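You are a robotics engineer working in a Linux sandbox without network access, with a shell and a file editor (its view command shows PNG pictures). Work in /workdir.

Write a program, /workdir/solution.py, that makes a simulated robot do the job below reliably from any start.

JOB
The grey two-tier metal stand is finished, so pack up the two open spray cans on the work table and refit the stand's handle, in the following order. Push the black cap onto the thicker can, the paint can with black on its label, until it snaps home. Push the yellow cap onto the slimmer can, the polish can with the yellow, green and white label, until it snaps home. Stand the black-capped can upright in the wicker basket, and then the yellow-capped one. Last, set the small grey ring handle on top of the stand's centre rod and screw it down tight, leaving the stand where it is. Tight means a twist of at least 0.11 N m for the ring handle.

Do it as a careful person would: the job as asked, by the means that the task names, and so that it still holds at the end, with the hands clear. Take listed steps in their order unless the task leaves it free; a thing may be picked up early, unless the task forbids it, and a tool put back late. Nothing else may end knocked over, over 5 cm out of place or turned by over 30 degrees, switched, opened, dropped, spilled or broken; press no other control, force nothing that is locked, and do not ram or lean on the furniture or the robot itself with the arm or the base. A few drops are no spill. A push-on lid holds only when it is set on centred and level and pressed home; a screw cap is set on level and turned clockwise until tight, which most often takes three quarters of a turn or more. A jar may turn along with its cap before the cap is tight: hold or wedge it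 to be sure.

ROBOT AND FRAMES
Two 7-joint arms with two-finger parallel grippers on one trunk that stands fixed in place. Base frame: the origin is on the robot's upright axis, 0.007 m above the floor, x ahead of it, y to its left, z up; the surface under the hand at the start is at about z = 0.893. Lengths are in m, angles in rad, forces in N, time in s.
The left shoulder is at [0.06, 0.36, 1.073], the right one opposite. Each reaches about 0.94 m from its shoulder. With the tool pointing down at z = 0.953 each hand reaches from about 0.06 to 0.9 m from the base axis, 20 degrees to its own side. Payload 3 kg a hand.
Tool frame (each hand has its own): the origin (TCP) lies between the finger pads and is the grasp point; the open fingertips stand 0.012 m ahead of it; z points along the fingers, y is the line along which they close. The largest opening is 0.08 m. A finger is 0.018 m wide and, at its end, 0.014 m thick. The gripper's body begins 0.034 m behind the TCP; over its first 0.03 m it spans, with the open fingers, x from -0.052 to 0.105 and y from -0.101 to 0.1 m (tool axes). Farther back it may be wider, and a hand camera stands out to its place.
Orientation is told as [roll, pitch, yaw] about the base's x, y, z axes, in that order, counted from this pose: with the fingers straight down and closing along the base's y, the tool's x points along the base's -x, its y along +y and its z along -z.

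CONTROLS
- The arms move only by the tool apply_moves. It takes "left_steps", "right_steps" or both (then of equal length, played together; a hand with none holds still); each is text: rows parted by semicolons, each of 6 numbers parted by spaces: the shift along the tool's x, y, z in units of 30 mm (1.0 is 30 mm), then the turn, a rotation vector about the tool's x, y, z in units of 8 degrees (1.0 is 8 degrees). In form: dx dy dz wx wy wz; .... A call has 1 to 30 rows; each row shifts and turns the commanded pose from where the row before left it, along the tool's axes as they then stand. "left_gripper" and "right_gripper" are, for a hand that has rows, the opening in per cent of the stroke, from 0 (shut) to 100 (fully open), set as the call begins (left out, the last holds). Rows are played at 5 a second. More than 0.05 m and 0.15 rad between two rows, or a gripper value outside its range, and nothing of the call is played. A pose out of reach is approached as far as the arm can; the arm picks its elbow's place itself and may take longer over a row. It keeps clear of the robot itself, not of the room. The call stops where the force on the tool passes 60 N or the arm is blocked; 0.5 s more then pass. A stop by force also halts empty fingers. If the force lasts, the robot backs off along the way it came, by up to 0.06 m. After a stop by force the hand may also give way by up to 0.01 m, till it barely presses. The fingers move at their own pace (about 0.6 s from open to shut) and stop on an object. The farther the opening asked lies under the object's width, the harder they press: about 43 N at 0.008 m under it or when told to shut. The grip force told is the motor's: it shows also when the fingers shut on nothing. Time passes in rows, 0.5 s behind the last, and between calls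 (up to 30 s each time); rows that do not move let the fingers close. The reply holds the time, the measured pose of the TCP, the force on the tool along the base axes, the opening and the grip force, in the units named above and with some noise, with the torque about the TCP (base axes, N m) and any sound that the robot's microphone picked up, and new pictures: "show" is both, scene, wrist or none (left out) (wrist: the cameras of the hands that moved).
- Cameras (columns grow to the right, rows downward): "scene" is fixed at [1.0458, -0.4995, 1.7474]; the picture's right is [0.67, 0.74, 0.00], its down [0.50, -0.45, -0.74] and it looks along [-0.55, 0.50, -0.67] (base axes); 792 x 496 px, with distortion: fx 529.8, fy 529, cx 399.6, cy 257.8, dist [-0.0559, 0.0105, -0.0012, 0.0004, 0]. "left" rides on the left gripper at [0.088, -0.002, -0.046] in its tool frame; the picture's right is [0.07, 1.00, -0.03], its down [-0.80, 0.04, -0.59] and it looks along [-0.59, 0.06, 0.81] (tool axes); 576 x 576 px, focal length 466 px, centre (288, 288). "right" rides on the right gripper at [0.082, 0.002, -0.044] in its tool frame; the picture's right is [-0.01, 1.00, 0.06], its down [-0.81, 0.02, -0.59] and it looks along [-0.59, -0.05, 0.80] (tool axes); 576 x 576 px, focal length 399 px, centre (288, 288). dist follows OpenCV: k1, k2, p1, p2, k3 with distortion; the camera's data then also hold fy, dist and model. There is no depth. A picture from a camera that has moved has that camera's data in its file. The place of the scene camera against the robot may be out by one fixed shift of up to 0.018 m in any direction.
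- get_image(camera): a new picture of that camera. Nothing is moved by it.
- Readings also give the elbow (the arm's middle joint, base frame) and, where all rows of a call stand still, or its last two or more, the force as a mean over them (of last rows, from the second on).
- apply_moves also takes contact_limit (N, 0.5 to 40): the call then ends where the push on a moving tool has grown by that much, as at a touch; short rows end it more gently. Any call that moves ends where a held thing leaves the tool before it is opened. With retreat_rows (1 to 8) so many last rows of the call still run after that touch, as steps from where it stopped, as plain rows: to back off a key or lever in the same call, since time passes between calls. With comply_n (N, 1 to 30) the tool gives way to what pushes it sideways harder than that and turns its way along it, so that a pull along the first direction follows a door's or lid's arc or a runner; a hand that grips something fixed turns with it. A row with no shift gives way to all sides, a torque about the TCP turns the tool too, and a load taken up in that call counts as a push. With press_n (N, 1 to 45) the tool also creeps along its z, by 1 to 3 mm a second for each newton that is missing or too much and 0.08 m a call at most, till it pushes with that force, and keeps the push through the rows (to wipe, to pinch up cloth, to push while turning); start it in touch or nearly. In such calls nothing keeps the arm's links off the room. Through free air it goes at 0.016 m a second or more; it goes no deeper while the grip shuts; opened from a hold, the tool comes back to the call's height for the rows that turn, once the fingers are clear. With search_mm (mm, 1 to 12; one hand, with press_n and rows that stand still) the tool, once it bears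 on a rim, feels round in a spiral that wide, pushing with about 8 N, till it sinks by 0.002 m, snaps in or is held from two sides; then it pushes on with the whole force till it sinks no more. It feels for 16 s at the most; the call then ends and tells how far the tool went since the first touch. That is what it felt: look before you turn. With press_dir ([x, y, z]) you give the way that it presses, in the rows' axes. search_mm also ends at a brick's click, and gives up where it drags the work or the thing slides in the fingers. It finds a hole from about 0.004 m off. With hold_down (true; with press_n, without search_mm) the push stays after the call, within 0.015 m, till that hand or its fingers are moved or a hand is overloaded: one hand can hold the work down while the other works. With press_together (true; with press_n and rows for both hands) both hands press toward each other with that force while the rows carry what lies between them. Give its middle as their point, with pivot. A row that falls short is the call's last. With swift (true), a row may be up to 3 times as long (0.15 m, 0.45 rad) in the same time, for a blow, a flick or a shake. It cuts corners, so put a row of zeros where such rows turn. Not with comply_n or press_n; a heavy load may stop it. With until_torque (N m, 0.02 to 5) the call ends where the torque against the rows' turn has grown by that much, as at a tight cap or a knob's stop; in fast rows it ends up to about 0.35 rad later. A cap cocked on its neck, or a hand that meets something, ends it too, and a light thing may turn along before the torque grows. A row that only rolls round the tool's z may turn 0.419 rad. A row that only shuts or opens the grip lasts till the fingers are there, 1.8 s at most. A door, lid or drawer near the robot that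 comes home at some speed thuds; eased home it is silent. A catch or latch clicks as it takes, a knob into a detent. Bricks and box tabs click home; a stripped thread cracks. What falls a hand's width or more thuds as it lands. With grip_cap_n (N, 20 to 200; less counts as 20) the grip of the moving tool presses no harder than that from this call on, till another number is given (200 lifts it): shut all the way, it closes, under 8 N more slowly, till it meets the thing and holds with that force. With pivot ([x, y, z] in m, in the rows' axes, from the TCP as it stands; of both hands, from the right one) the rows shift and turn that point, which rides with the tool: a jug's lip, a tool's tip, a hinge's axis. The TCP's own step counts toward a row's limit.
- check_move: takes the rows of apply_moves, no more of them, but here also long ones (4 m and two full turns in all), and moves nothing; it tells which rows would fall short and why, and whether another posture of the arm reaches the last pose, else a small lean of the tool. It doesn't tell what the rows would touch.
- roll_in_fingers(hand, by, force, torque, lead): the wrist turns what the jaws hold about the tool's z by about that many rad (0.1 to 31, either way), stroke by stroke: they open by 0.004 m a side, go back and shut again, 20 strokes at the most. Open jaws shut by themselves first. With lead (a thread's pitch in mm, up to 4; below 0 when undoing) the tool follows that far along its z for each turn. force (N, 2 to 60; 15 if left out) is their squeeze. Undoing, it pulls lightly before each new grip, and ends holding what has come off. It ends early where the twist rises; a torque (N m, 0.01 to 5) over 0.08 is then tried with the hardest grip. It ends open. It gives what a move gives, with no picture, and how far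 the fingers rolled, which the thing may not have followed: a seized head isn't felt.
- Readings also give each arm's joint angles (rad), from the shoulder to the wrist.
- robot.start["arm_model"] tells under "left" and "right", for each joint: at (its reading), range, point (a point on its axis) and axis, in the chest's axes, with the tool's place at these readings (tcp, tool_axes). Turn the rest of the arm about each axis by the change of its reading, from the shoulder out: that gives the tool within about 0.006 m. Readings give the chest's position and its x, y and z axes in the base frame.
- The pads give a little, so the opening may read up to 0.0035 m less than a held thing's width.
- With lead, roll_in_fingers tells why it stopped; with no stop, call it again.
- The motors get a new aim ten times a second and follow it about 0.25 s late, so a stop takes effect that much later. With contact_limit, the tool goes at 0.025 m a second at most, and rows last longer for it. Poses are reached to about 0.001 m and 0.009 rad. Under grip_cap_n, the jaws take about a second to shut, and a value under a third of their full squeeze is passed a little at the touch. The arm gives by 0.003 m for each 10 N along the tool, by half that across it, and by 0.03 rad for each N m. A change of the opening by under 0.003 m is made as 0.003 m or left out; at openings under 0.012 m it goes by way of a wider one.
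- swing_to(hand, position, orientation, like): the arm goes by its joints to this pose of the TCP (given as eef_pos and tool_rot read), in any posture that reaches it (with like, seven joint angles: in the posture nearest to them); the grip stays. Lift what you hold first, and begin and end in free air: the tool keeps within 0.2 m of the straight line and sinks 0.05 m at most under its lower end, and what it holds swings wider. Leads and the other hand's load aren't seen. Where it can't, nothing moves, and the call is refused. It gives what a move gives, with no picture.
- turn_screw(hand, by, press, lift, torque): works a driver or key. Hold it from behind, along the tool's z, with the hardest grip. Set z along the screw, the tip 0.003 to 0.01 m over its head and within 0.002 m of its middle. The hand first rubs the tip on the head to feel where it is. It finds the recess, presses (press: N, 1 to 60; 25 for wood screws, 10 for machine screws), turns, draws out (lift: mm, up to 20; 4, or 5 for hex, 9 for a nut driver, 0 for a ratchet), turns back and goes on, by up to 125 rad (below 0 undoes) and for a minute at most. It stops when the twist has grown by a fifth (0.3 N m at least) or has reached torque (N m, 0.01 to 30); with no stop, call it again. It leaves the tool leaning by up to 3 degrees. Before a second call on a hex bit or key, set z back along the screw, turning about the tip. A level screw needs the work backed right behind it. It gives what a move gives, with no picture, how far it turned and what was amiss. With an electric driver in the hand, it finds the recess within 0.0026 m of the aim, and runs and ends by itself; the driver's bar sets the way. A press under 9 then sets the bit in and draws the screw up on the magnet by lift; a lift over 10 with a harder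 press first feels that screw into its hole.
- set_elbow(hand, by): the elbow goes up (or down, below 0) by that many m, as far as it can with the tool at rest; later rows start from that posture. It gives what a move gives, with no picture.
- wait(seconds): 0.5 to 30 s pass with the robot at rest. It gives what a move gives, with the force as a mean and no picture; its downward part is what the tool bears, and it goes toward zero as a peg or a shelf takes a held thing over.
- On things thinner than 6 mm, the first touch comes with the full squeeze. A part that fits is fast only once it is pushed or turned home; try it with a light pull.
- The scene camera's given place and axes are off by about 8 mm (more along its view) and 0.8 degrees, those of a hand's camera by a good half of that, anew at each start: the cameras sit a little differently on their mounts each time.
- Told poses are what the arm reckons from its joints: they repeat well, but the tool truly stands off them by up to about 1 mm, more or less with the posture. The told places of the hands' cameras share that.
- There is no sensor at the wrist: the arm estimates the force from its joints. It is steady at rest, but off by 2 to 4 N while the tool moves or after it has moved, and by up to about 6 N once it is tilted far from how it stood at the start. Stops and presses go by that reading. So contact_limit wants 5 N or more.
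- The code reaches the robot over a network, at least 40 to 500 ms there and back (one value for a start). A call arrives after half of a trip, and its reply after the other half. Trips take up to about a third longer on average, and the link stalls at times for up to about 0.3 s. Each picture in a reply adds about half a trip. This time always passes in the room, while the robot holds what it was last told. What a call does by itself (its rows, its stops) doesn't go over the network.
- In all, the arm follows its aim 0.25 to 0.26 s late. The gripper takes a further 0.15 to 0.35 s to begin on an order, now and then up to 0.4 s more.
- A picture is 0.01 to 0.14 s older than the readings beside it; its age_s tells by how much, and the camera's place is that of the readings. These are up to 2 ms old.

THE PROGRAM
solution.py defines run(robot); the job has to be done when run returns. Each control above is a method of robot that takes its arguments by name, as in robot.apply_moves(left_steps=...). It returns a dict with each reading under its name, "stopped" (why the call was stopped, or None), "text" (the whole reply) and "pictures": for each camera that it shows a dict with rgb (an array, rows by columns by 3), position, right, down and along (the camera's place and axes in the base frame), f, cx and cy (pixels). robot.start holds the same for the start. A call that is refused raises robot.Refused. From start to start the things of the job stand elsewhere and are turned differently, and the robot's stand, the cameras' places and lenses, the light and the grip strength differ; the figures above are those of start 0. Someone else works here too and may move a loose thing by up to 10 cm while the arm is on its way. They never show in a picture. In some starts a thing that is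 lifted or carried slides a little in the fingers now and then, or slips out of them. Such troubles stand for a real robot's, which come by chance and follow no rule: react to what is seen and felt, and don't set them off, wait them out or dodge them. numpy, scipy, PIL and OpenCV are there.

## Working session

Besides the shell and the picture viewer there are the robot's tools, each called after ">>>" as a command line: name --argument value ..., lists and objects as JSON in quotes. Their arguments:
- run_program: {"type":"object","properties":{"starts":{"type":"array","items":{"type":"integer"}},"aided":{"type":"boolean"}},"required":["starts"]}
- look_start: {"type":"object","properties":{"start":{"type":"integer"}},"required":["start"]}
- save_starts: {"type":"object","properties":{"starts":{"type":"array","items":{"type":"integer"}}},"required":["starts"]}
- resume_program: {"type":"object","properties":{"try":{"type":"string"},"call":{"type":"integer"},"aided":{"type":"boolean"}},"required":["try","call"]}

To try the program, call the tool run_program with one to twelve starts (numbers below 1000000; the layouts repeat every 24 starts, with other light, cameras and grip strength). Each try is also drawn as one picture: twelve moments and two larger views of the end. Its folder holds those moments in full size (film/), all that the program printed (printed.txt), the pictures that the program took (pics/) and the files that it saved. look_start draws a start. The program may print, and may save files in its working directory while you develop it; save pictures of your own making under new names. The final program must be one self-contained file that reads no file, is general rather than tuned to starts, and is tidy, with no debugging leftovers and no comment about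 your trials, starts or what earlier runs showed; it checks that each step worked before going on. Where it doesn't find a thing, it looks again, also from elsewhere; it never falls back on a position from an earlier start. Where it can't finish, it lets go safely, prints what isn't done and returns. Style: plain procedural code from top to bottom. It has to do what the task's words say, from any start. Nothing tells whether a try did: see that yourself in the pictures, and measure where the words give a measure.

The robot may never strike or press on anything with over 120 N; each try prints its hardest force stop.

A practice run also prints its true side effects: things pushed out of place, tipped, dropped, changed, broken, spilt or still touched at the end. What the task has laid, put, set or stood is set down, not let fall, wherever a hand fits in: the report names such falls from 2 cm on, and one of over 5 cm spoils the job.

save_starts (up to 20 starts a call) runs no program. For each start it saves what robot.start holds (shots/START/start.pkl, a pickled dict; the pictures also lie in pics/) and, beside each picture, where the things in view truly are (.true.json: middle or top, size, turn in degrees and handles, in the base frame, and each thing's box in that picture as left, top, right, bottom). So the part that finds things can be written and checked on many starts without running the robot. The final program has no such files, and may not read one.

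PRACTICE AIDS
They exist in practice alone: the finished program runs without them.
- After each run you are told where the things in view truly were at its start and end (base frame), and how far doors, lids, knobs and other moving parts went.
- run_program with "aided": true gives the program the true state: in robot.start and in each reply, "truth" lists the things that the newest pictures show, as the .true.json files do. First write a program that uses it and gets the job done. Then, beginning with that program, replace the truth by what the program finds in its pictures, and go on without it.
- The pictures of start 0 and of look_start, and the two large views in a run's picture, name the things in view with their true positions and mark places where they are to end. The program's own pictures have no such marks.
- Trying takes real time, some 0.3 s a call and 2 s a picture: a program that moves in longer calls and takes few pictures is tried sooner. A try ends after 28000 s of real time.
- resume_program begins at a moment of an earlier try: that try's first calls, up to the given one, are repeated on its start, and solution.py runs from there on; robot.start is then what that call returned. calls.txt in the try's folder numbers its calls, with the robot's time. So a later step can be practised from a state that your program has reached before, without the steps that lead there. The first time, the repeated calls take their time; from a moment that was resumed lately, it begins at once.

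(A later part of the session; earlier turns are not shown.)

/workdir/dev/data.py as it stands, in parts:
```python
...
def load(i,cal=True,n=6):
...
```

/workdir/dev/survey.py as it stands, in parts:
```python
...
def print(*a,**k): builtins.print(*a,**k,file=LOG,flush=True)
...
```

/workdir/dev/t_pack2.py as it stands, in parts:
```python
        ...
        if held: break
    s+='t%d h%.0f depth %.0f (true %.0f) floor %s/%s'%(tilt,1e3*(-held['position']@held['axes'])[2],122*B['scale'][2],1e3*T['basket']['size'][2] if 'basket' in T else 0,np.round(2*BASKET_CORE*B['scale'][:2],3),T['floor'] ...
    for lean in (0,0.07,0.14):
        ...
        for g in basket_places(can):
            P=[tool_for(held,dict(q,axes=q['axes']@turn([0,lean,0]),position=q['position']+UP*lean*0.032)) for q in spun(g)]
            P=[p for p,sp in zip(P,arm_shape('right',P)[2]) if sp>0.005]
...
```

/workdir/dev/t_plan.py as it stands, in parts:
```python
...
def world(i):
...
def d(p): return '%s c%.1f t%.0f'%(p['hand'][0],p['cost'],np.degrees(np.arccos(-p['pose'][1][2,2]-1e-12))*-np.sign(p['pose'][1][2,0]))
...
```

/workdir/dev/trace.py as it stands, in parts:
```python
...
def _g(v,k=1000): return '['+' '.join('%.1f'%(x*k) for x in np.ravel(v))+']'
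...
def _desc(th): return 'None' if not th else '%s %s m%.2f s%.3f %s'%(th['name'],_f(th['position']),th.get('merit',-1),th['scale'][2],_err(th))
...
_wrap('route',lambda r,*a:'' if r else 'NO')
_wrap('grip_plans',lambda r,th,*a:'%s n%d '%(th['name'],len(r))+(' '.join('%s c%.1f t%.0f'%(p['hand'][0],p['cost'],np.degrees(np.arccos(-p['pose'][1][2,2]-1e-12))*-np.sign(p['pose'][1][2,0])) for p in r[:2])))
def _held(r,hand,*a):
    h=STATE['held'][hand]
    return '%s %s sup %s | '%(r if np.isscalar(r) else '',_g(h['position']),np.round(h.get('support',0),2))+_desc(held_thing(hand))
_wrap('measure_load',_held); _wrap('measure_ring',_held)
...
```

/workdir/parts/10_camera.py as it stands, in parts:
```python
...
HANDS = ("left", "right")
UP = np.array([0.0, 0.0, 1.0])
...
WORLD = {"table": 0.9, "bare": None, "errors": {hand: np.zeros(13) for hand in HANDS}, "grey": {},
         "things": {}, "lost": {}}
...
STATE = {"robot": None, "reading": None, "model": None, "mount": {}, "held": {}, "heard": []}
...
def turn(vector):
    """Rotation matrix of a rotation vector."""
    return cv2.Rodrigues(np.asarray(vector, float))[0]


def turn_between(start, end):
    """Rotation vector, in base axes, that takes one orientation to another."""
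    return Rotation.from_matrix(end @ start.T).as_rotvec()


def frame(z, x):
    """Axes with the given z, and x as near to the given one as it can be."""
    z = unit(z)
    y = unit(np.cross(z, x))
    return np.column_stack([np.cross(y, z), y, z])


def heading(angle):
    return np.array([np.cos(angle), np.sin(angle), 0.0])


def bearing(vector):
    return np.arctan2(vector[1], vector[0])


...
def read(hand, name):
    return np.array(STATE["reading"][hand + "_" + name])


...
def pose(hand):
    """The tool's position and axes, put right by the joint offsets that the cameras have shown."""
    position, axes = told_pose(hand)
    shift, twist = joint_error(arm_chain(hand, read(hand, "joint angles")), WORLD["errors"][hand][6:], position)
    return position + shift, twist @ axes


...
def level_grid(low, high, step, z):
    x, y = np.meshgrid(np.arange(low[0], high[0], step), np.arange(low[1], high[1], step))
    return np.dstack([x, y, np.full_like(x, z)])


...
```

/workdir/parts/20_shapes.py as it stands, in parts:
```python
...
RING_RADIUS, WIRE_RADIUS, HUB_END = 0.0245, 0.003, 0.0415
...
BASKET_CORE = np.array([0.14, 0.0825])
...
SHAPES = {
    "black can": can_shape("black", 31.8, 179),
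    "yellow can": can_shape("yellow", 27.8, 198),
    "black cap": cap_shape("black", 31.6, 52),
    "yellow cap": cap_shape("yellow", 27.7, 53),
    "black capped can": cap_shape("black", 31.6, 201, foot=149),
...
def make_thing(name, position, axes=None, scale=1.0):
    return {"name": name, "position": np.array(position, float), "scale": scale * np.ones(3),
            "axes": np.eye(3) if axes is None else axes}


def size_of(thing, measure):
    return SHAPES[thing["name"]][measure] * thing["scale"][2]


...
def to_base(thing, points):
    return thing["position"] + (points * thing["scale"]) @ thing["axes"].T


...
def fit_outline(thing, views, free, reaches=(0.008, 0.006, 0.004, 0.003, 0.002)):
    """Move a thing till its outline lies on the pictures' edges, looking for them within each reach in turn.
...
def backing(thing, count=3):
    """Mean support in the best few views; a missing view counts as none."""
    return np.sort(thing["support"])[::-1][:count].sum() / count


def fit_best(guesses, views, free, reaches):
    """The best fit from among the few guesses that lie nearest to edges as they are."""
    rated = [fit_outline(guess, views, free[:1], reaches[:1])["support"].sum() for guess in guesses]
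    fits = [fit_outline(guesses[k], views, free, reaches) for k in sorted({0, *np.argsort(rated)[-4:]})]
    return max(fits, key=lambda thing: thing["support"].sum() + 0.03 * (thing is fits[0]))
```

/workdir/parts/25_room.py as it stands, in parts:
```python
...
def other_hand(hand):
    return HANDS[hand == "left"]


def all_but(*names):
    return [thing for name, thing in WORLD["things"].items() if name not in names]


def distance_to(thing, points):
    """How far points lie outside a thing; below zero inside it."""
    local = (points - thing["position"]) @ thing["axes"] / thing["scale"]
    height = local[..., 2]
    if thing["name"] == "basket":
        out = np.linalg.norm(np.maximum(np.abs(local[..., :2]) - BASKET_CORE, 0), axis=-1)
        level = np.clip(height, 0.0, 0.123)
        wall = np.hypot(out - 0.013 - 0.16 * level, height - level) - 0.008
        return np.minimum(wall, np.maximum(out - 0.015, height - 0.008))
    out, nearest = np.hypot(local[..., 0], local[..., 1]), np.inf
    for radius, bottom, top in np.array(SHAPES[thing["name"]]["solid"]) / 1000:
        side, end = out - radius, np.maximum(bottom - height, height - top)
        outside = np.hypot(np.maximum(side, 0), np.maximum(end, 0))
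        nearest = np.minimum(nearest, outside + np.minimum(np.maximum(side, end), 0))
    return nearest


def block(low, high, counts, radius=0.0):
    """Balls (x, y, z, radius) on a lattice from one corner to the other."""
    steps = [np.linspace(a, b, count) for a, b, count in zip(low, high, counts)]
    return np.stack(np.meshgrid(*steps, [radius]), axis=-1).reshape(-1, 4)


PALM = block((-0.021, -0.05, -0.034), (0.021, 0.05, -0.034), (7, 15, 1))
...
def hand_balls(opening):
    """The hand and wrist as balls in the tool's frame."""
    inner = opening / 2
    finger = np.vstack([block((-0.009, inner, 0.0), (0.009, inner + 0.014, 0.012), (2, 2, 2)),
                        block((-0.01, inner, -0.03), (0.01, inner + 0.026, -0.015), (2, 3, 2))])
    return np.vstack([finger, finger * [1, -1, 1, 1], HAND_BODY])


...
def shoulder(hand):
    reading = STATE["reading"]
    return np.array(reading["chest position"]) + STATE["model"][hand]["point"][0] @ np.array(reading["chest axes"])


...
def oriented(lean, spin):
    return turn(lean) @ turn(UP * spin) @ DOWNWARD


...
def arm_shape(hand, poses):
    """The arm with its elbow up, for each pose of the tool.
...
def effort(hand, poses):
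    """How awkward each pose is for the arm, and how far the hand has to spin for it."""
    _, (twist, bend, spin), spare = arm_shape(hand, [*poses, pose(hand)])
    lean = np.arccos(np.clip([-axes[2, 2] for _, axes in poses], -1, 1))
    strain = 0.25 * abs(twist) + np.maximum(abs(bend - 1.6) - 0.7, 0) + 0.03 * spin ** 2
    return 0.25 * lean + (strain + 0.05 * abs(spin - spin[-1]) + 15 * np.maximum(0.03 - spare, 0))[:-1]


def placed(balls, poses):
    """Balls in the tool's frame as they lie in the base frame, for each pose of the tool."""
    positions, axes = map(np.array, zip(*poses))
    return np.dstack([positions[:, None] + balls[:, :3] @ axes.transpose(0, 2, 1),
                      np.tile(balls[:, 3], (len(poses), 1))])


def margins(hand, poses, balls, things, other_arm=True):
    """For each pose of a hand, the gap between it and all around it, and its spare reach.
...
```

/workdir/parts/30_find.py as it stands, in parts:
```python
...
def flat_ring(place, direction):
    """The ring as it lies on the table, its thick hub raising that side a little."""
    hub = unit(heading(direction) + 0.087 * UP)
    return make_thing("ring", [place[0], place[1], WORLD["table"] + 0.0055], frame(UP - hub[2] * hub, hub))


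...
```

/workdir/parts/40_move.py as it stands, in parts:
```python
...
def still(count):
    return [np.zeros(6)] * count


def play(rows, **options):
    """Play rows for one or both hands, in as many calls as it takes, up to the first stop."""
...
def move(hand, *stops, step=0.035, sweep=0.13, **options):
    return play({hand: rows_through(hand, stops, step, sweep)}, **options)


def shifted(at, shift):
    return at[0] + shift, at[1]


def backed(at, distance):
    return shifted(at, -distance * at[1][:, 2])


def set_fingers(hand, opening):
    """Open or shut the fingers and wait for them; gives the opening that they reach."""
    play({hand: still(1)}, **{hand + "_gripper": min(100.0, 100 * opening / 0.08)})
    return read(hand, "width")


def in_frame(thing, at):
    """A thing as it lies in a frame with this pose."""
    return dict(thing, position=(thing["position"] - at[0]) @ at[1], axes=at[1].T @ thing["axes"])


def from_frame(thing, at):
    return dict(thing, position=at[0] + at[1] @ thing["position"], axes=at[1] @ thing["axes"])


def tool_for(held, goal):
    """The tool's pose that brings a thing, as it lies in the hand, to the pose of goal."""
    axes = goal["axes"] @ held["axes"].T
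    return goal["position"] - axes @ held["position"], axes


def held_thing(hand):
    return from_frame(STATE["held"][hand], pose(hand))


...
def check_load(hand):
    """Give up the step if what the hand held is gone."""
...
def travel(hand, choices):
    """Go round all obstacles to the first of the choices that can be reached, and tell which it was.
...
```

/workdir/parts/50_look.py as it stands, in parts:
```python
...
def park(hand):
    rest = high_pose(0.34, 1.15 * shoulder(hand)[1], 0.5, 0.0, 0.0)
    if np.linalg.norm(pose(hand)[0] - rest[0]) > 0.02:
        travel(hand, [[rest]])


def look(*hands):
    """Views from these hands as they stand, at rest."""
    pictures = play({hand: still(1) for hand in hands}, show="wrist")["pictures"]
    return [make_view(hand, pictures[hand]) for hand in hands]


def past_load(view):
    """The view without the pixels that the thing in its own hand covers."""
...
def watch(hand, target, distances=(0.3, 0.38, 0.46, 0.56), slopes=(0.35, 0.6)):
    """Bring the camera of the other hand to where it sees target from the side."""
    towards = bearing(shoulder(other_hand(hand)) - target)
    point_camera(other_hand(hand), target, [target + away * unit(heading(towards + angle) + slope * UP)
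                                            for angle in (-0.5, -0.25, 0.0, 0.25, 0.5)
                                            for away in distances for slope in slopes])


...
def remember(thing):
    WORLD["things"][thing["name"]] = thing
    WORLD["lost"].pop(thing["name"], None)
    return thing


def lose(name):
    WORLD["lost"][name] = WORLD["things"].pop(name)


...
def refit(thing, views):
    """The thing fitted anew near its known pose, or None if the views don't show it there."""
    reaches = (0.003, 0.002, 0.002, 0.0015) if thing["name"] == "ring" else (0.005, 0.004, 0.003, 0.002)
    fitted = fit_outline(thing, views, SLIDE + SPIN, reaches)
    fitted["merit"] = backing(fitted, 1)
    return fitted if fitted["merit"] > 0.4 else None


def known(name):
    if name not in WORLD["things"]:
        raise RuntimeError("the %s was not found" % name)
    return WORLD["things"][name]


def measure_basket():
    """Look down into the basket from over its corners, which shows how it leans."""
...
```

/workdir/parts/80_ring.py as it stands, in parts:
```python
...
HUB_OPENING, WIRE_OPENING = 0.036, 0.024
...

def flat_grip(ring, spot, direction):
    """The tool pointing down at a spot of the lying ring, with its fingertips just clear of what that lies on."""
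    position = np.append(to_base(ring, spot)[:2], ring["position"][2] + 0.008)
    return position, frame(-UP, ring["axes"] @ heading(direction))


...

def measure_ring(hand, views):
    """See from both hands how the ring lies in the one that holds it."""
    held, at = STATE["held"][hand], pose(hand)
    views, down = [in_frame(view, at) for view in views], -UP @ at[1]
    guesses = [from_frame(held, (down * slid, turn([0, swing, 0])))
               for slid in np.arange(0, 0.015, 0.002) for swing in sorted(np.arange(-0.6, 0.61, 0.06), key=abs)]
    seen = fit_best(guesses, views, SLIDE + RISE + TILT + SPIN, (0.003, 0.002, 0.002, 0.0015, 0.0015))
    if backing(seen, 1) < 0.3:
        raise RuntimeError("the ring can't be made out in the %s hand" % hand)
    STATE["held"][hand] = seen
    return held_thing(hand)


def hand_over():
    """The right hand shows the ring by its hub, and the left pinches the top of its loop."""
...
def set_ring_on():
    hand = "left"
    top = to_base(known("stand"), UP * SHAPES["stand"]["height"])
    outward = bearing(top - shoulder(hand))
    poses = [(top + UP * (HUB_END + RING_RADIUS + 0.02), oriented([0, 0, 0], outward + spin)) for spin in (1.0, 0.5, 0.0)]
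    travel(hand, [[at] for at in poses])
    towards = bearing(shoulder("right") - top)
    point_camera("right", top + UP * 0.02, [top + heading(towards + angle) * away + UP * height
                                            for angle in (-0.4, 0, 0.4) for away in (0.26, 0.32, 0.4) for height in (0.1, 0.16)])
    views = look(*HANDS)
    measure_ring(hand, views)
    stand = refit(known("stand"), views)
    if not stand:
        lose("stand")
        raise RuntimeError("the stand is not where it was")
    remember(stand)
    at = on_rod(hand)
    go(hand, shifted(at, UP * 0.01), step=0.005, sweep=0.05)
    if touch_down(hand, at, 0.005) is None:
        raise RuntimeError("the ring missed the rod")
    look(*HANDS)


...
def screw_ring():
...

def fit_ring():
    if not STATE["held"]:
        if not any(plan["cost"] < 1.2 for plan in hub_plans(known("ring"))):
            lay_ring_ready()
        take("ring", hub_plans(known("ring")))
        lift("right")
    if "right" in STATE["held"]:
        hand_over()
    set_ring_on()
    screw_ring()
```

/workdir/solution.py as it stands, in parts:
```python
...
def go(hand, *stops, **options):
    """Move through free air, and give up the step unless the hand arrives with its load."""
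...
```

```bash
cd /workdir && cat > dev/ed.py <<'EOF'
def sub(p,a,b,n=1):
    p=_p(p); s=open(p).read(); assert a in s,(p,a); open(p,'w').write(s.replace(a,b) if n==0 else s.replace(a,b,n))
def cut(p,a,b,new):
    p=_p(p); s=open(p).read(); i=s.index(a); j=s.index(b,i+1) if b else len(s); open(p,'w').write(s[:i]+new+s[j:])
def _p(p):
    import glob
    return glob.glob('/workdir/parts/%s_*.py'%p)[0] if isinstance(p,int) else p
EOF
cd dev && python3 - <<'EOF'
from ed import *
cut(25,'def distance_to','def block','''def outside(one, other):
    """Distance to a box, from how far a point lies beyond two of its sides; below zero inside it."""
    return np.hypot(np.maximum(one, 0), np.maximum(other, 0)) + np.minimum(np.maximum(one, other), 0)


def distance_to(thing, points):
    """How far points lie outside a thing; below zero inside it."""
    x, y, z = np.moveaxis((points - thing["position"]) @ thing["axes"] / thing["scale"], -1, 0)
    if thing["name"] == "basket":
        out, level = outside(np.abs(x) - BASKET_CORE[0], np.abs(y) - BASKET_CORE[1]), np.clip(z, 0.0, 0.123)
        return np.minimum(np.hypot(out - 0.013 - 0.16 * level, z - level) - 0.008, outside(out - 0.015, z - 0.008))
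    out = np.hypot(x, y)
    return np.min([outside(out - radius, np.maximum(bottom - z, z - top))
                   for radius, bottom, top in np.array(SHAPES[thing["name"]]["solid"]) / 1000], axis=0)


''')
EOF
sed -i 's/turn(\[0,lean,0\])/turn([0,-lean,0])/; s/ floor %s\/%s//; s/,np.round(2\*BASKET_CORE\*B\[.scale.\]\[:2\],3),T\[.floor.\]\[.size.\]//' t_pack2.py; python3 t_pack2.py STARTS
```

```text
 0 t-80 h140 depth 115 (true 121) | t80 gap 16 az -27[-16 -93 -64] | t75 gap 29 az  48[ -9 -54  12] | t72 gap 35 az -42[-16 -93 -85]
 1 t-80 h140 depth 129 (true 0) | t75 gap 14 az  76[-16  93 -43] | t71 gap 17 az  46[-16 -93 -85] | t67 gap 23 az  30[   7  -49 -207]
 2 t-82 h143 depth 118 (true 141) | t77 gap 23 az  63[   0    0 -245] | t71 gap 31 az 109[ -9 -54  12] | t81 gap 39 az -71[-16  93 -85]
 3 t-76 h134 depth 119 (true 126) | t77 gap 14 az -51[-16 -93 -85] | t73 gap 22 az -66[   0    0 -145] | t66 gap 31 az  69[-16  93 -43]
 4 t-78 h136 depth 125 (true 133) | t78 gap  9 az-179[-16  93 -43] | t73 gap 21 az-134[ -9 -54  12] | t70 gap 25 az 106[   0    0 -145]
 5 t-74 h129 depth 124 (true 0) | t69 gap 19 az  48[   0    0 -195] | t66 gap 25 az  32[   0    0 -170] | t62 gap 31 az  32[   0    0 -145]
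 6 t-84 h147 depth 125 (true 133) | t84 gap  1 az-144[   0    0 -245] | t80 gap 12 az-144[-16  93 -85] | t75 gap 21 az 141[-9 54 12]
 7 t-80 h139 depth 122 (true 129) | t79 gap  8 az 154[-16  93 -43] | t77 gap 21 az -41[   0    0 -195] | t71 gap 25 az  64[ -9 -54  12]
 8 t-74 h129 depth 127 (true 131) | t72 gap 15 az 150[   0    0 -195] | t65 gap 21 az  57[-9 54 12] | t71 gap 28 az-121[-16 -93 -85]
 9 t-78 h138 depth 126 (true 132) | t73 gap 14 az  73[-16 -93 -43] | t72 gap 23 az 119[ -9 -54  12] | t72 gap 26 az -65[ -28  117 -207]
10 t-82 h144 depth 116 (true 121) | t82 gap 16 az  36[-16 -93 -43] | t78 gap 28 az 141[   0    0 -170] | t74 gap 34 az  51[-16  93 -64]
11 t-76 h132 depth 116 (true 122) | t70 gap 25 az  30[   0    0 -195] | t69 gap 28 az 107[-16  93 -85] | t62 gap 37 az  30[-16 -93 -85]
36 t-76 h131 depth 123 (true 127) | t71 gap 12 az  27[   0    0 -195] | t67 gap 21 az  27[-9 54 12] | t73 gap 26 az-152[-16 -93 -85]
37 t-84 h147 depth 124 (true 128) | t78 gap 12 az  46[   0    0 -245] | t77 gap 21 az 107[-16  93 -85] | t70 gap 28 az  46[-16  93 -43]
38 t-78 h136 depth 126 (true 130) | t73 gap 12 az  86[   0    0 -245] | t70 gap 22 az  40[-9 54 12] | t66 gap 26 az  40[-16 -93 -85]
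39 t-78 h136 depth 130 (true 140) | t77 gap  4 az 179[-16  93 -43] | t74 gap 13 az-136[   0    0 -195] | t71 gap 19 az -61[   0    0 -170]
40 t-78 h134 depth 133 (true 140) | t78 gap  2 az -37[-16  93 -43] | t75 gap  8 az-142[   0    0 -195] | t71 gap 14 az-127[   0    0 -170]
41 t-82 h145 depth 125 (true 131) | t82 gap  9 az 147[   0    0 -245] | t78 gap 15 az -48[   0    0 -195] | t75 gap 23 az -63[   0    0 -170]
42 t-76 h132 depth 117 (true 122) | t71 gap 21 az  49[   0    0 -195] | t76 gap 29 az-145[   0    0 -170] | t67 gap 36 az 156[   0    0 -145]
43 t-78 h138 depth 124 (true 130) | t78 gap 10 az-179[-16 -93 -43] | t74 gap 22 az 135[-9 54 12] | t70 gap 27 az 105[-16 -93 -43]
44 t-80 h141 depth 115 (true 123) | t80 gap 19 az-176[-16  93 -43] | t76 gap 30 az  49[ -9 -54  12] | t71 gap 38 az 109[-16 -93 -43]
45 t-78 h136 depth 120 (true 129) | t78 gap 13 az -49[   0    0 -195] | t74 gap 24 az -49[-9 54 12] | t71 gap 30 az  41[-16  93 -85]
46 t-74 h128 depth 124 (true 130) | t74 gap 11 az 131[   0    0 -195] | t70 gap 19 az -49[-9 54 12] | t66 gap 24 az  71[-16  93 -43]
47 t-82 h142 depth 114 (true 121) | t85 gap 18 az -74[-16  93 -85] | t73 gap 32 az  31[-9 54 12] | t72 gap 38 az 124[-16  93 -85]
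```

```bash
cd /workdir && cat > parts/60_handle.py <<'EOF'
# ---------------------------------------------------------------- taking and setting down

WIDE_OPEN = 0.08


def axis_grips(thing, tilts, share=0.5):
    """How a can or cap lies in a hand that leans from its axis by each of these angles (degrees).

    The fingers hold it as near to this share of its height as they can; tilts that the palm forbids are left out.
    """
    alone, grips = make_thing(thing["name"], np.zeros(3), scale=thing["scale"]), []
    spots = list(itertools.product(np.linspace(*SHAPES[thing["name"]]["grip"], 40) * thing["scale"][2],
                                   np.arange(0, 0.0065, 0.001)))
    spots.sort(key=lambda spot: abs(spot[0] - share * size_of(thing, "height")) + 4 * spot[1])
    for tilt in np.radians(tilts):
        axes = oriented([0, -tilt, 0], 0.0)
        poses = [backed((UP * height, axes), back) for height, back in spots]
        clear = distance_to(alone, placed(PALM, poses)[..., :3]).min(axis=1) > 0.002
        if clear.any():
            grips.append(dict(in_frame(alone, poses[clear.argmax()]), opening=WIDE_OPEN,
                              width=2 * size_of(thing, "radius")))
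    return grips


def side_grips(can):
    """The grip on a capped can's body, just under its cap, that keeps the wrist highest."""
    return axis_grips(can, range(-66, -91, -2), 1.0)[:1]


def spun(thing, count=24):
    """A round thing in the poses that look the same."""
    return [dict(thing, axes=thing["axes"] @ turn(UP * 2 * np.pi * k / count)) for k in range(count)]


def ways_to_hold(hand, grip, places, things):
    """Costs and poses, cheapest first, in which the open hand fits round a thing at any of these places."""
    poses = [tool_for(grip, place) for place in places]
    reached = [k for k in np.flatnonzero(arm_shape(hand, poses)[2] > 0) if poses[k][1][2, 2] < 0.1] if poses else []
    if not reached:
        return []
    poses, costs = [poses[k] for k in reached], np.array([places[k].get("cost", 0.0) for k in reached])
    near = [step for at in poses for step in (at, backed(at, 0.04), backed(at, 0.08), shifted(at, UP * 0.03))]
    room = margins(hand, near, hand_balls(grip["opening"]), things, False)
    gaps, spares = np.reshape(room, (2, -1, 4)).min(axis=2)
    costs += effort(hand, poses) + np.interp(gaps, (0.005, 0.014, 0.03), (1.3, 0.4, 0))
    return [(costs[k], poses[k]) for k in np.argsort(costs) if gaps[k] > 0.005 and spares[k] > 0]


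def grip_plans(grips, starts, goals, hands=HANDS, besides=()):
    """Ways to take a thing so that it can be brought to one of the goals, cheapest first."""
    plans = []
    for grip, hand in itertools.product(grips, hands):
        picks = ways_to_hold(hand, grip, starts, all_but(grip["name"]))
        for later, _ in ways_to_hold(hand, grip, goals if picks else [], all_but(grip["name"], *besides))[:1]:
            plans += [{"cost": cost + later, "hand": hand, "grip": grip, "pose": at} for cost, at in picks[:4]]
    return sorted(plans, key=lambda plan: plan["cost"])


def free_spots(thing, reach=0.72, count=4):
    """A few places on the bare table near a thing, with room round them, within this reach of the right shoulder."""
    spots = level_grid((0.4, -0.4), (0.85, 0.2), 0.02, WORLD["table"]).reshape(-1, 3)
    spots = spots[np.linalg.norm(spots[:, None] - WORLD["bare"], axis=2).min(axis=1) < 0.04]
    room = np.min([distance_to(other, spots + UP * height) + 0.03 * (size_of(other, "height") < 0.07)
                   for other in all_but(thing["name"]) for height in (0.0, 0.08, 0.13)], axis=0)
    stretch = np.maximum(np.linalg.norm((spots - shoulder("right"))[:, :2], axis=1) - reach, 0)
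    worth = np.minimum(room, 0.14) - 2 * stretch - 0.3 * np.linalg.norm(spots - thing["position"], axis=1)
    chosen = []
    for k in np.argsort(-worth):
        if room[k] > 0.075 and all(np.linalg.norm(spots[k] - spot) > 0.06 for spot in chosen):
            chosen.append(spots[k])
    return chosen[:count]


def let_go(hand, opening=WIDE_OPEN, distance=0.08):
    """Open the hand and draw it back; what it held is taken to stay where it is."""
    if hand in STATE["held"]:
        remember(held_thing(hand))
        del STATE["held"][hand]
    set_fingers(hand, opening)
    move(hand, backed(pose(hand), 0.02), step=0.005)
    move(hand, backed(pose(hand), distance - 0.02), step=0.015)


def take(name, plans):
    """Take and lift a thing by the first plan that can be reached, after a last look at it; gives the hand."""
    if not plans:
        raise RuntimeError("no hand can get at the %s" % name)
    hand = plans[0]["hand"]
    plans = [plan for plan in plans if plan["hand"] == hand]
    park(other_hand(hand))
    if read(hand, "width") < WIDE_OPEN - 0.005:
        set_fingers(hand, WIDE_OPEN)
    plan = plans[travel(hand, [[backed(plan["pose"], 0.085), plan["pose"]] for plan in plans])]
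    at, grip = tool_for(in_frame(known(name), plan["pose"]), confirm(name, look(hand))), plan["grip"]
    go(hand, backed(at, 0.07), step=0.01, **{hand + "_gripper": 100 * grip["opening"] / WIDE_OPEN})
    go(hand, at, step=0.01, contact_limit=8)
    width = set_fingers(hand, 0.0)
    if not -0.01 < width - grip["width"] < 0.004 or width < 0.003:
        let_go(hand, grip["opening"])
        lose(name)
        raise RuntimeError("the fingers did not close on the %s as they should" % name)
    del WORLD["things"][name]
    STATE["held"][hand] = dict(grip, width=width)
    go(hand, shifted(at, UP * 0.014), step=0.005)
    return hand


def measure_load(hand, views):
    """See whether the can or cap has slid in the fingers, and if so how it lies there now."""
    held, at = STATE["held"][hand], pose(hand)
    views, down = [in_frame(view, at) for view in views], -UP @ at[1]
    guesses = [from_frame(held, (down * slid, turn([0, swing, 0])))
               for slid in np.arange(0, 0.035, 0.002) for swing in (0.0, -0.1, 0.1)]
    seen = fit_best(guesses, views, (0, 2), (0.003, 0.003, 0.002, 0.002))
    seen = fit_outline(seen, views, (0, 2, 4), (0.002, 0.002, 0.0015))
    spot = -held["position"] @ held["axes"] / held["scale"]
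    slid = np.linalg.norm(to_base(seen, spot)) + 0.03 * np.linalg.norm(turn_between(held["axes"], seen["axes"]))
    if backing(seen, 1) > 0.35 and slid > 0.004:
        STATE["held"][hand] = seen
    return seen


def touch_down(hand, at, beyond=0.006):
    """Lower the hand gently to a pose and a little beyond; tells how far above that pose it met something."""
    for _ in range(3):
        stopped = None
        if pose(hand)[0][2] > at[0][2] + 0.016:
            stopped = move(hand, shifted(at, UP * 0.012), step=0.01, contact_limit=6)["stopped"]
        stopped = stopped or move(hand, shifted(at, -UP * beyond), step=0.002, contact_limit=6)["stopped"]
        check_load(hand)
        if not stopped or pose(hand)[0][2] < at[0][2] + 0.004 or read(hand, "contact_force")[2] > 5:
            break
    return pose(hand)[0][2] - at[0][2] if stopped else -np.inf


def hover(hand, places, height, besides=()):
    """Carry the load to this height over the handiest of the places; gives the tool's pose for that place."""
    ways = [at for _, at in ways_to_hold(hand, STATE["held"][hand], places, all_but(*besides))]
    return ways[travel(hand, [[shifted(at, UP * height), at] for at in ways])]


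def set_down(hand, places):
    """Set the load on the table at one of these places, let go, and see that it stays."""
    name, opening = STATE["held"][hand]["name"], STATE["held"][hand]["opening"]
    at = hover(hand, places, 0.014)
    goal = from_frame(STATE["held"][hand], at)
    if touch_down(hand, at) < -0.006:
        raise RuntimeError("the %s found nothing to rest on" % name)
    let_go(hand, opening)
    remember(goal)
    confirm(name, look(hand))


def upright_places(thing):
    return [place for rank, spot in enumerate(free_spots(thing))
            for place in spun(dict(thing, position=spot, axes=np.eye(3), cost=0.3 * rank))]


def bring_near(name):
    """Stand a can or cap upright on a free spot near the right hand."""
    thing = known(name)
    places = upright_places(thing)
    grips = axis_grips(thing, (-90, -82, -75, -60, -45, -30, 0, 30, 45, 60), 0.72 if "can" in name else 0.5)
    set_down(take(name, grip_plans(grips, spun(thing), places)), places)


EOF
cat > parts/70_cans.py <<'EOF'
# ---------------------------------------------------------------- the cans

def seated_cap(colour):
    """The cap as it sits on its can."""
    can = known(colour + " can")
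    rise = (SHAPES[colour + " capped can"]["height"] - SHAPES[colour + " cap"]["height"]) * can["scale"][2]
    return make_thing(colour + " cap", can["position"] + UP * rise, scale=can["scale"])


def capping_plans(colour):
    cap, over = known(colour + " cap"), seated_cap(colour)
    over["position"] += UP * 0.04
    return grip_plans(axis_grips(cap, (0, 15, 30, -30, -45, -60), 0.45), spun(cap), spun(over),
                      besides=(colour + " can",))


def could_be_packed(colour):
    """Whether the right hand, once the caps are on, can take this can by its body from where it stands."""
    can = dict(known(colour + " can"), name=colour + " capped can")
    things = all_but(colour + " can", "black cap", "yellow cap", "black capped can")
    return any(ways_to_hold("right", grip, spun(can), things) for grip in side_grips(can))


def fetch_cap(colour):
    """Take the cap, first bringing the can or the cap to a better place if need be; gives the hand."""
    if not (could_be_packed(colour) and capping_plans(colour)):
        bring_near(colour + " can")
    if not capping_plans(colour):
        bring_near(colour + " cap")
    return take(colour + " cap", capping_plans(colour))


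def set_cap_on(colour):
    """Set the cap loosely on its can."""
    hand = holder(colour + " cap") or fetch_cap(colour)
    hover(hand, spun(seated_cap(colour)), 0.07, (colour + " can",))
    watch(hand, seated_cap(colour)["position"])
    views = look(*HANDS)
    measure_load(hand, views)
    confirm(colour + " can", [past_load(view) for view in views])
    at = tool_for(STATE["held"][hand], dict(seated_cap(colour), axes=frame(UP, held_thing(hand)["axes"][:, 0])))
    go(hand, shifted(at, UP * 0.04), step=0.01)
    if abs(touch_down(hand, at)) > 0.007:
        raise RuntimeError("the %s cap did not go onto its can" % colour)
    del STATE["held"][hand]
    let_go(hand)
    remember(dict(WORLD["things"].pop(colour + " can"), name=colour + " capped can"))
    confirm(colour + " capped can", look(hand))
    return hand


def press(hand, force, rows, **options):
    return play({hand: rows}, press_n=force, press_dir=(-UP @ pose(hand)[1]).tolist(), **options)


def fingertip_grips(can):
    """How a capped can lies under shut fingers whose lowest edge rests on the middle of its cap."""
    alone, grips = make_thing(can["name"], np.zeros(3), scale=can["scale"]), []
    for tilt in np.radians((0, 15, 30, -30, -45, -60)):
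        axes = oriented([0, -tilt, 0], 0.0)
        tip = np.array([0.007 * np.sign(tilt), 0, 0.012])
        grips.append(dict(in_frame(alone, (UP * size_of(can, "height") - axes @ tip, axes)), opening=0.0))
    return grips


def snap_cap(colour, hand):
    """Push on the cap with shut fingers till it snaps home."""
    can = known(colour + " capped can")
    ways = [way for grip in fingertip_grips(can) for way in ways_to_hold(hand, grip, spun(can), all_but(can["name"]))[:3]]
    ways = [at for _, at in sorted(ways, key=lambda way: way[0])]
    set_fingers(hand, 0.0)
    at = ways[travel(hand, [[shifted(at, UP * 0.02), at] for at in ways])]
    if abs(touch_down(hand, at, 0.008)) < 0.008:
        press(hand, 45, still(12))
    move(hand, shifted(pose(hand), UP * 0.045), step=0.005)
    set_fingers(hand, WIDE_OPEN)


def cap_can(colour):
    snap_cap(colour, set_cap_on(colour))


def basket_places(can):
    """How a can may be set on the basket's floor, if need be leaning a little to keep the wrist off the rim.

    The middle line and the lower side of the floor are liked best.
    """
    basket, radius, places = known("basket"), size_of(can, "radius"), []
    free = BASKET_CORE * basket["scale"][:2] - radius
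    for along, across in itertools.product((-0.85, -0.6, 0.6, 0.85), (-0.7, -0.35, 0.0, 0.35, 0.7)):
        offset = basket["axes"] @ np.append(free * [along, across], 0.008)
        foot = basket["position"] + offset
        if all(distance_to(thing, foot + UP * 0.05) > radius + 0.03 for thing in all_but("basket", can["name"])):
            places += [dict(way, position=foot + UP * lean * radius, axes=way["axes"] @ turn([0, -lean, 0]),
                            cost=0.2 * abs(across) + 30 * offset[2] + 7 * lean)
                       for way in spun(dict(can, axes=basket["axes"])) for lean in (0.0, 0.05, 0.1)]
    return places


def pack_can(colour):
    name, hand = colour + " capped can", "right"
    if not holder(name):
        park("left")
        measure_basket()
        can = known(name)
        take(name, grip_plans(side_grips(can), spun(can), basket_places(can), (hand,)))
    at = hover(hand, basket_places(STATE["held"][hand]), 0.1)
    goal = from_frame(STATE["held"][hand], at)
    watch(hand, goal["position"] + UP * 0.15, (0.42, 0.5, 0.58, 0.66), (0.5, 0.8))
    views = look("left")
    measure_load(hand, views)
    at = tool_for(STATE["held"][hand], dict(goal, axes=frame(goal["axes"][:, 2], held_thing(hand)["axes"][:, 0])))
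    if abs(touch_down(hand, at, 0.015)) > 0.015:
        raise RuntimeError("the %s did not come to stand on the basket's floor" % name)
    let_go(hand)
    remember(dict(known(name), axes=known("basket")["axes"]))
    confirm(name, look(hand))


EOF
cd dev && python3 - <<'EOF'
from ed import *
sub(50,'def known(name):','''def confirm(name, views):
    """See that a thing is where it is thought to be, or give up the step."""
    thing = refit(known(name), views)
    if not thing:
        lose(name)
        raise RuntimeError("the %s is not where it should be" % name)
    return remember(thing)


def known(name):''')
sub(40,'def held_thing(hand):','''def holder(name):
    return next((hand for hand, load in STATE["held"].items() if load["name"] == name), None)


def held_thing(hand):''')
cut(80,'def flat_grip','def measure_ring','''def flat_grip(spot, direction, opening, width):
    """How the ring lies in a hand that took it from above at this spot, with the fingertips just off the table."""
    ring = flat_ring((0, 0), 0.0)
    position = np.append(to_base(ring, spot)[:2], ring["position"][2] + 0.008)
    return dict(in_frame(ring, (position, frame(-UP, heading(direction)))), opening=opening, width=width)


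def hub_grip():
    return flat_grip(np.array([0.038, 0, 0]), 0.0, HUB_OPENING, 0.016)


def hub_plans(ring):
    return grip_plans([hub_grip()], [ring], [ring], ("right",))


def lay_ring_ready():
    """Take the ring by its wire and lay it where the right hand has room to take its hub."""
    ring = known("ring")
    places = [flat_ring(spot, angle) for spot in free_spots(ring, 0.68, 2) for angle in np.arange(0, 6.2, np.pi / 8)]
    places = [dict(place, cost=plan["cost"]) for place in places for plan in hub_plans(place)]
    grips = [flat_grip(RING_RADIUS * heading(angle), angle + side * np.pi / 2, WIRE_OPENING, 0.007)
             for angle in np.radians(np.arange(60, 301, 15)) for side in (-1, 1)]
    set_down(take("ring", grip_plans(grips, [ring], places)), places)


''')
sub(80,'''    if touch_down(hand, at, 0.005) is None:''','''    if touch_down(hand, at, 0.005) < -0.005:''')
cut(80,'def fit_ring',None,'''def fit_ring():
    if not holder("ring"):
        if not any(plan["cost"] < 2.0 for plan in hub_plans(known("ring"))):
            lay_ring_ready()
        take("ring", hub_plans(known("ring")))
    if holder("ring") == "right":
        hand_over()
    set_ring_on()
    screw_ring()


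''')
sub('/workdir/dev/trace.py',"lambda r,th,*a:'%s n%d '%(th['name'],len(r))+","lambda r,g,*a:'' if _sys._getframe(2).f_code.co_name=='hub_plans' and _sys._getframe(3).f_code.co_name!='fit_ring' else '%s n%d '%(g[0]['name'] if g else '',len(r))+")
sub('/workdir/dev/trace.py',"""    h=STATE['held'][hand]
    return '%s %s sup %s | '%(r if np.isscalar(r) else '',_g(h['position']),np.round(h.get('support',0),2))+_desc(held_thing(hand))""","""    h=STATE['held'][hand]; q=r if r['name']!='ring' else h
    return '%s %s sup %s | '%('USED' if q is h else '',_g(q['position']),np.round(q.get('support',0),2))+_desc(from_frame(q,pose(hand)))""")
EOF
cat > t_pack.py <<'EOF'
from t_plan import *
def first(p): return d(p[0]) if p else 'NONE'
for i in eval(sys.argv[1]):
    T=world(i); s='%2d '%i; t=time.time(); TH=WORLD['things']
    for c in('black','yellow'):
        if not (could_be_packed(c) and capping_plans(c)):
            s+=' | STAGE%s '%('p' if capping_plans(c) else 'c')
            th=TH[c+' can']; pl=upright_places(th); p=grip_plans(axis_grips(th,(-90, -82, -75, -60, -45, -30, 0, 30, 45, 60),0.72),spun(th),pl); s+=first(p)
            if p: TH[c+' can']=from_frame(p[0]['grip'],ways_to_hold(p[0]['hand'],p[0]['grip'],pl,all_but(c+' can'))[0][1]); s+=str(np.round(TH[c+' can']['position'][:2],2))
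        s+=' | cap '+first(capping_plans(c))
        del TH[c+' cap']; remember(dict(TH.pop(c+' can'),name=c+' capped can'))
    for c in('black','yellow'):
        can=TH[c+' capped can']; g=side_grips(can)[0]
        w=ways_to_hold('right',g,basket_places(can),all_but(can['name']))
        picks=ways_to_hold('right',g,spun(can),all_but(can['name']))
        s+=' | pick '+('%.1f'%(picks[0][0]) if picks else '--')
        if not w: s+=' NONE'; continue
        cst,at=w[0]; goal=from_frame(g,at)
        s+=' put %.1f az%.0f lean%.0f gap%.0f'%(cst,np.degrees(bearing(at[1][:,2])),np.degrees(np.arccos(min(1,goal['axes'][:,2]@TH['basket']['axes'][:,2]))),1e3*margins('right',[at],hand_balls(0.08),all_but(can['name']),False)[0][0])
        remember(goal)
    print(s,'%.1fs'%(time.time()-t),flush=True)
EOF
python3 t_pack.py STARTS
```

```text
 0  | cap r c1.6 t-30 | cap l c0.4 t-0 | pick -- put 1.2 az153 lean0 gap19 | pick 0.8 put 0.9 az123 lean0 gap39 1.4s
 1  | cap l c1.7 t-45 | cap l c0.7 t15 | pick 1.8 put 1.4 az76 lean3 gap15 | pick 0.8 put 2.2 az-61 lean0 gap14 0.9s
 2  | cap r c1.2 t-45 | cap r c1.4 t-45 | pick 2.6 put 0.9 az94 lean0 gap20 | pick 0.8 put 1.4 az93 lean0 gap26 1.1s
 3  | cap r c1.7 t-45 | cap r c0.7 t-30 | pick 1.4 put 1.5 az130 lean0 gap12 | pick 0.8 put 1.1 az115 lean0 gap28 1.2s
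 4  | STAGEp r c1.1 t-30[ 0.7  -0.04] | cap l c0.7 t15 | cap l c0.8 t-30 | pick 0.8 put 1.6 az-134 lean3 gap16 | pick 1.2 put 1.4 az-74 lean0 gap23 1.5s
 5  | cap l c0.2 t-0 | cap r c1.6 t-45 | pick 0.8 put 1.0 az94 lean0 gap15 | pick 0.8 put 1.5 az32 lean0 gap24 1.1s
 6  | cap r c1.2 t-45 | cap l c0.3 t-0 | pick 1.1 put 1.9 az156 lean3 gap12 | pick 0.8 put 1.4 az111 lean0 gap25 1.2s
 7  | cap r c2.0 t-60 | cap l c0.4 t-0 | pick 1.2 put 1.6 az154 lean0 gap12 | pick 0.7 put 1.2 az125 lean0 gap21 1.2s
 8  | cap r c0.5 t15 | cap l c1.4 t-45 | pick 0.8 put 1.0 az104 lean0 gap14 | pick 1.0 put 1.6 az42 lean0 gap15 1.1s
 9  | cap r c0.5 t15 | cap r c1.7 t-45 | pick 0.8 put 1.1 az73 lean0 gap14 | pick 1.0 put 2.0 az26 lean0 gap12 1.1s
10  | STAGEp r c1.8 t-45[ 0.72 -0.08] | cap r c1.0 t15 | STAGEc NONE | cap NONE | pick 0.8 put 1.7 az-129 lean6 gap33 | pick 1.8 put 1.1 az-84 lean0 gap39 1.4s
11  | cap r c0.5 t-0 | STAGEp l c2.4 t-60[0.52 0.02] | cap l c0.4 t-0 | pick 0.7 put 1.0 az76 lean0 gap18 | pick 0.6 put 1.5 az30 lean0 gap30 1.3s
36  | cap r c0.7 t-30 | cap l c0.5 t-0 | pick 1.0 put 1.4 az119 lean3 gap22 | pick 0.8 put 1.6 az-152 lean0 gap15 1.2s
37  | cap l c1.7 t-45 | cap l c0.4 t-0 | pick 1.6 put 1.5 az77 lean3 gap15 | pick 0.8 put 1.8 az30 lean3 gap21 1.0s
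38  | cap r c2.7 t-60 | cap l c0.9 t-30 | pick 1.4 put 1.4 az86 lean0 gap12 | pick 0.8 put 1.6 az24 lean0 gap19 1.0s
39  | cap l c0.2 t-0 | cap r c1.7 t-45 | pick 0.8 put 1.9 az134 lean6 gap18 | pick 0.8 put 1.4 az118 lean0 gap17 1.2s
40  | STAGEp r c1.0 t-30[ 0.72 -0.16] | cap r c0.3 t-0 | cap r c1.1 t-30 | pick 0.8 put 2.3 az128 lean6 gap13 | pick 0.9 put 1.7 az38 lean0 gap15 1.3s
41  | cap r c0.9 t15 | STAGEc NONE | cap NONE | pick 0.8 put 1.8 az147 lean3 gap13 | pick 0.9 put 1.4 az57 lean0 gap20 1.2s
42  | cap l c0.2 t-0 | cap r c1.4 t-45 | pick 0.7 put 1.0 az95 lean0 gap14 | pick 0.9 put 1.3 az49 lean0 gap28 1.2s
43  | cap r c1.2 t-30 | cap r c0.1 t-0 | pick 1.6 put 1.5 az151 lean0 gap12 | pick 0.7 put 1.3 az-119 lean0 gap18 1.1s
44  | cap r c1.0 t-30 | cap r c0.2 t-0 | pick 0.9 put 1.1 az-176 lean0 gap19 | pick 0.7 put 1.0 az109 lean0 gap38 1.1s
45  | cap r c1.1 t-30 | cap r c0.5 t15 | pick 1.2 put 1.3 az175 lean0 gap12 | pick 0.7 put 1.2 az115 lean0 gap17 1.0s
46  | STAGEp r c0.1 t-0[ 0.64 -0.16] | cap r c0.6 t-0 | cap r c0.6 t15 | pick 0.8 put 1.6 az-139 lean3 gap17 | pick 0.7 put 1.3 az-124 lean0 gap19 1.5s
47  | cap r c0.7 t-30 | cap l c0.4 t-0 | pick 1.1 put 1.1 az77 lean0 gap18 | pick 0.7 put 1.4 az31 lean0 gap32 1.0s
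```

```bash
cd /workdir/dev && cat > t_dbg.py <<'EOF'
from t_plan import *
for i in (10,41,0):
    T=world(i); TH=WORLD['things']
    print(i,{n:np.round(t['position'][:2],2).tolist() for n,t in TH.items()})
    if i==10: TH['black can']['position'][:2]=(0.72,-0.08)
    del TH['black cap']; remember(dict(TH.pop('black can'),name='black capped can'))
    th=TH['yellow can'] if i else TH['black capped can']; print(free_spots(th))
    for g in axis_grips(th,(-90, -82, -75, -60, -45, -30, 0, 30, 45, 60),0.72) if i else side_grips(th):
      for h in HANDS:
        P=[tool_for(g,q) for q in spun(th,72)]; gp,sp=margins(h,P,hand_balls(0.08),all_but(th['name']),False)
        ok=[(round(np.degrees(bearing(p[1][:,2]))),round(a*1e3),round(b*1e3)) for p,a,b in zip(P,gp,sp) if a>0 and b>-0.01]
        if ok: print(h,round(np.degrees(np.arccos(-P[0][1][2,2]))),ok)
EOF
python3 t_dbg.py
```

```text
10 {'basket': [0.68, -0.32], 'stand': [0.7, 0.31], 'tin': [0.95, 0.18], 'yellow can': [0.94, -0.03], 'black can': [0.96, -0.26], 'yellow cap': [0.64, 0.05], 'black cap': [0.6, -0.1], 'ring': [0.52, 0.2]}
[array([ 0.54  , -0.06  ,  0.9094]), array([0.5   , 0.    , 0.9094]), array([ 0.48  , -0.06  ,  0.9094]), array([0.5   , 0.06  , 0.9094])]
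41 {'basket': [0.6, -0.36], 'stand': [0.53, 0.37], 'tin': [0.9, 0.1], 'yellow can': [0.88, -0.05], 'black can': [0.78, -0.07], 'yellow cap': [0.58, -0.02], 'black cap': [0.57, -0.12], 'ring': [0.55, 0.17]}
[array([0.66  , 0.04  , 0.8952]), array([ 0.62  , -0.12  ,  0.8952]), array([ 0.66  , -0.02  ,  0.8952]), array([ 0.68  , -0.16  ,  0.8952])]
0 {'basket': [0.59, -0.27], 'stand': [0.56, 0.42], 'tin': [0.81, 0.26], 'yellow can': [0.67, 0.19], 'black can': [0.86, -0.11], 'yellow cap': [0.55, 0.06], 'black cap': [0.53, -0.03], 'ring': [0.47, 0.24]}
[array([0.68  , 0.    , 0.8941]), array([ 0.7   , -0.06  ,  0.8941]), array([ 0.62  , -0.04  ,  0.8941]), array([ 0.56  , -0.04  ,  0.8941])]
left 80 [(-70, 19, -3), (-65, 36, 4), (-60, 29, 10), (-55, 22, 13), (-50, 11, 15), (-30, 4, 4), (-25, 4, 6), (-20, 4, 10), (-15, 6, 14), (-10, 8, 15), (-5, 7, 13), (0, 8, 8), (5, 1, 2)]
right 80 [(-55, 22, 0), (-50, 15, 15), (-45, 10, 29), (-40, 7, 42), (-35, 5, 53), (-5, 4, 19), (60, 2, 57), (65, 6, 63), (70, 6, 53), (75, 4, 41), (80, 4, 28), (85, 4, 13), (90, 5, -1)]
```

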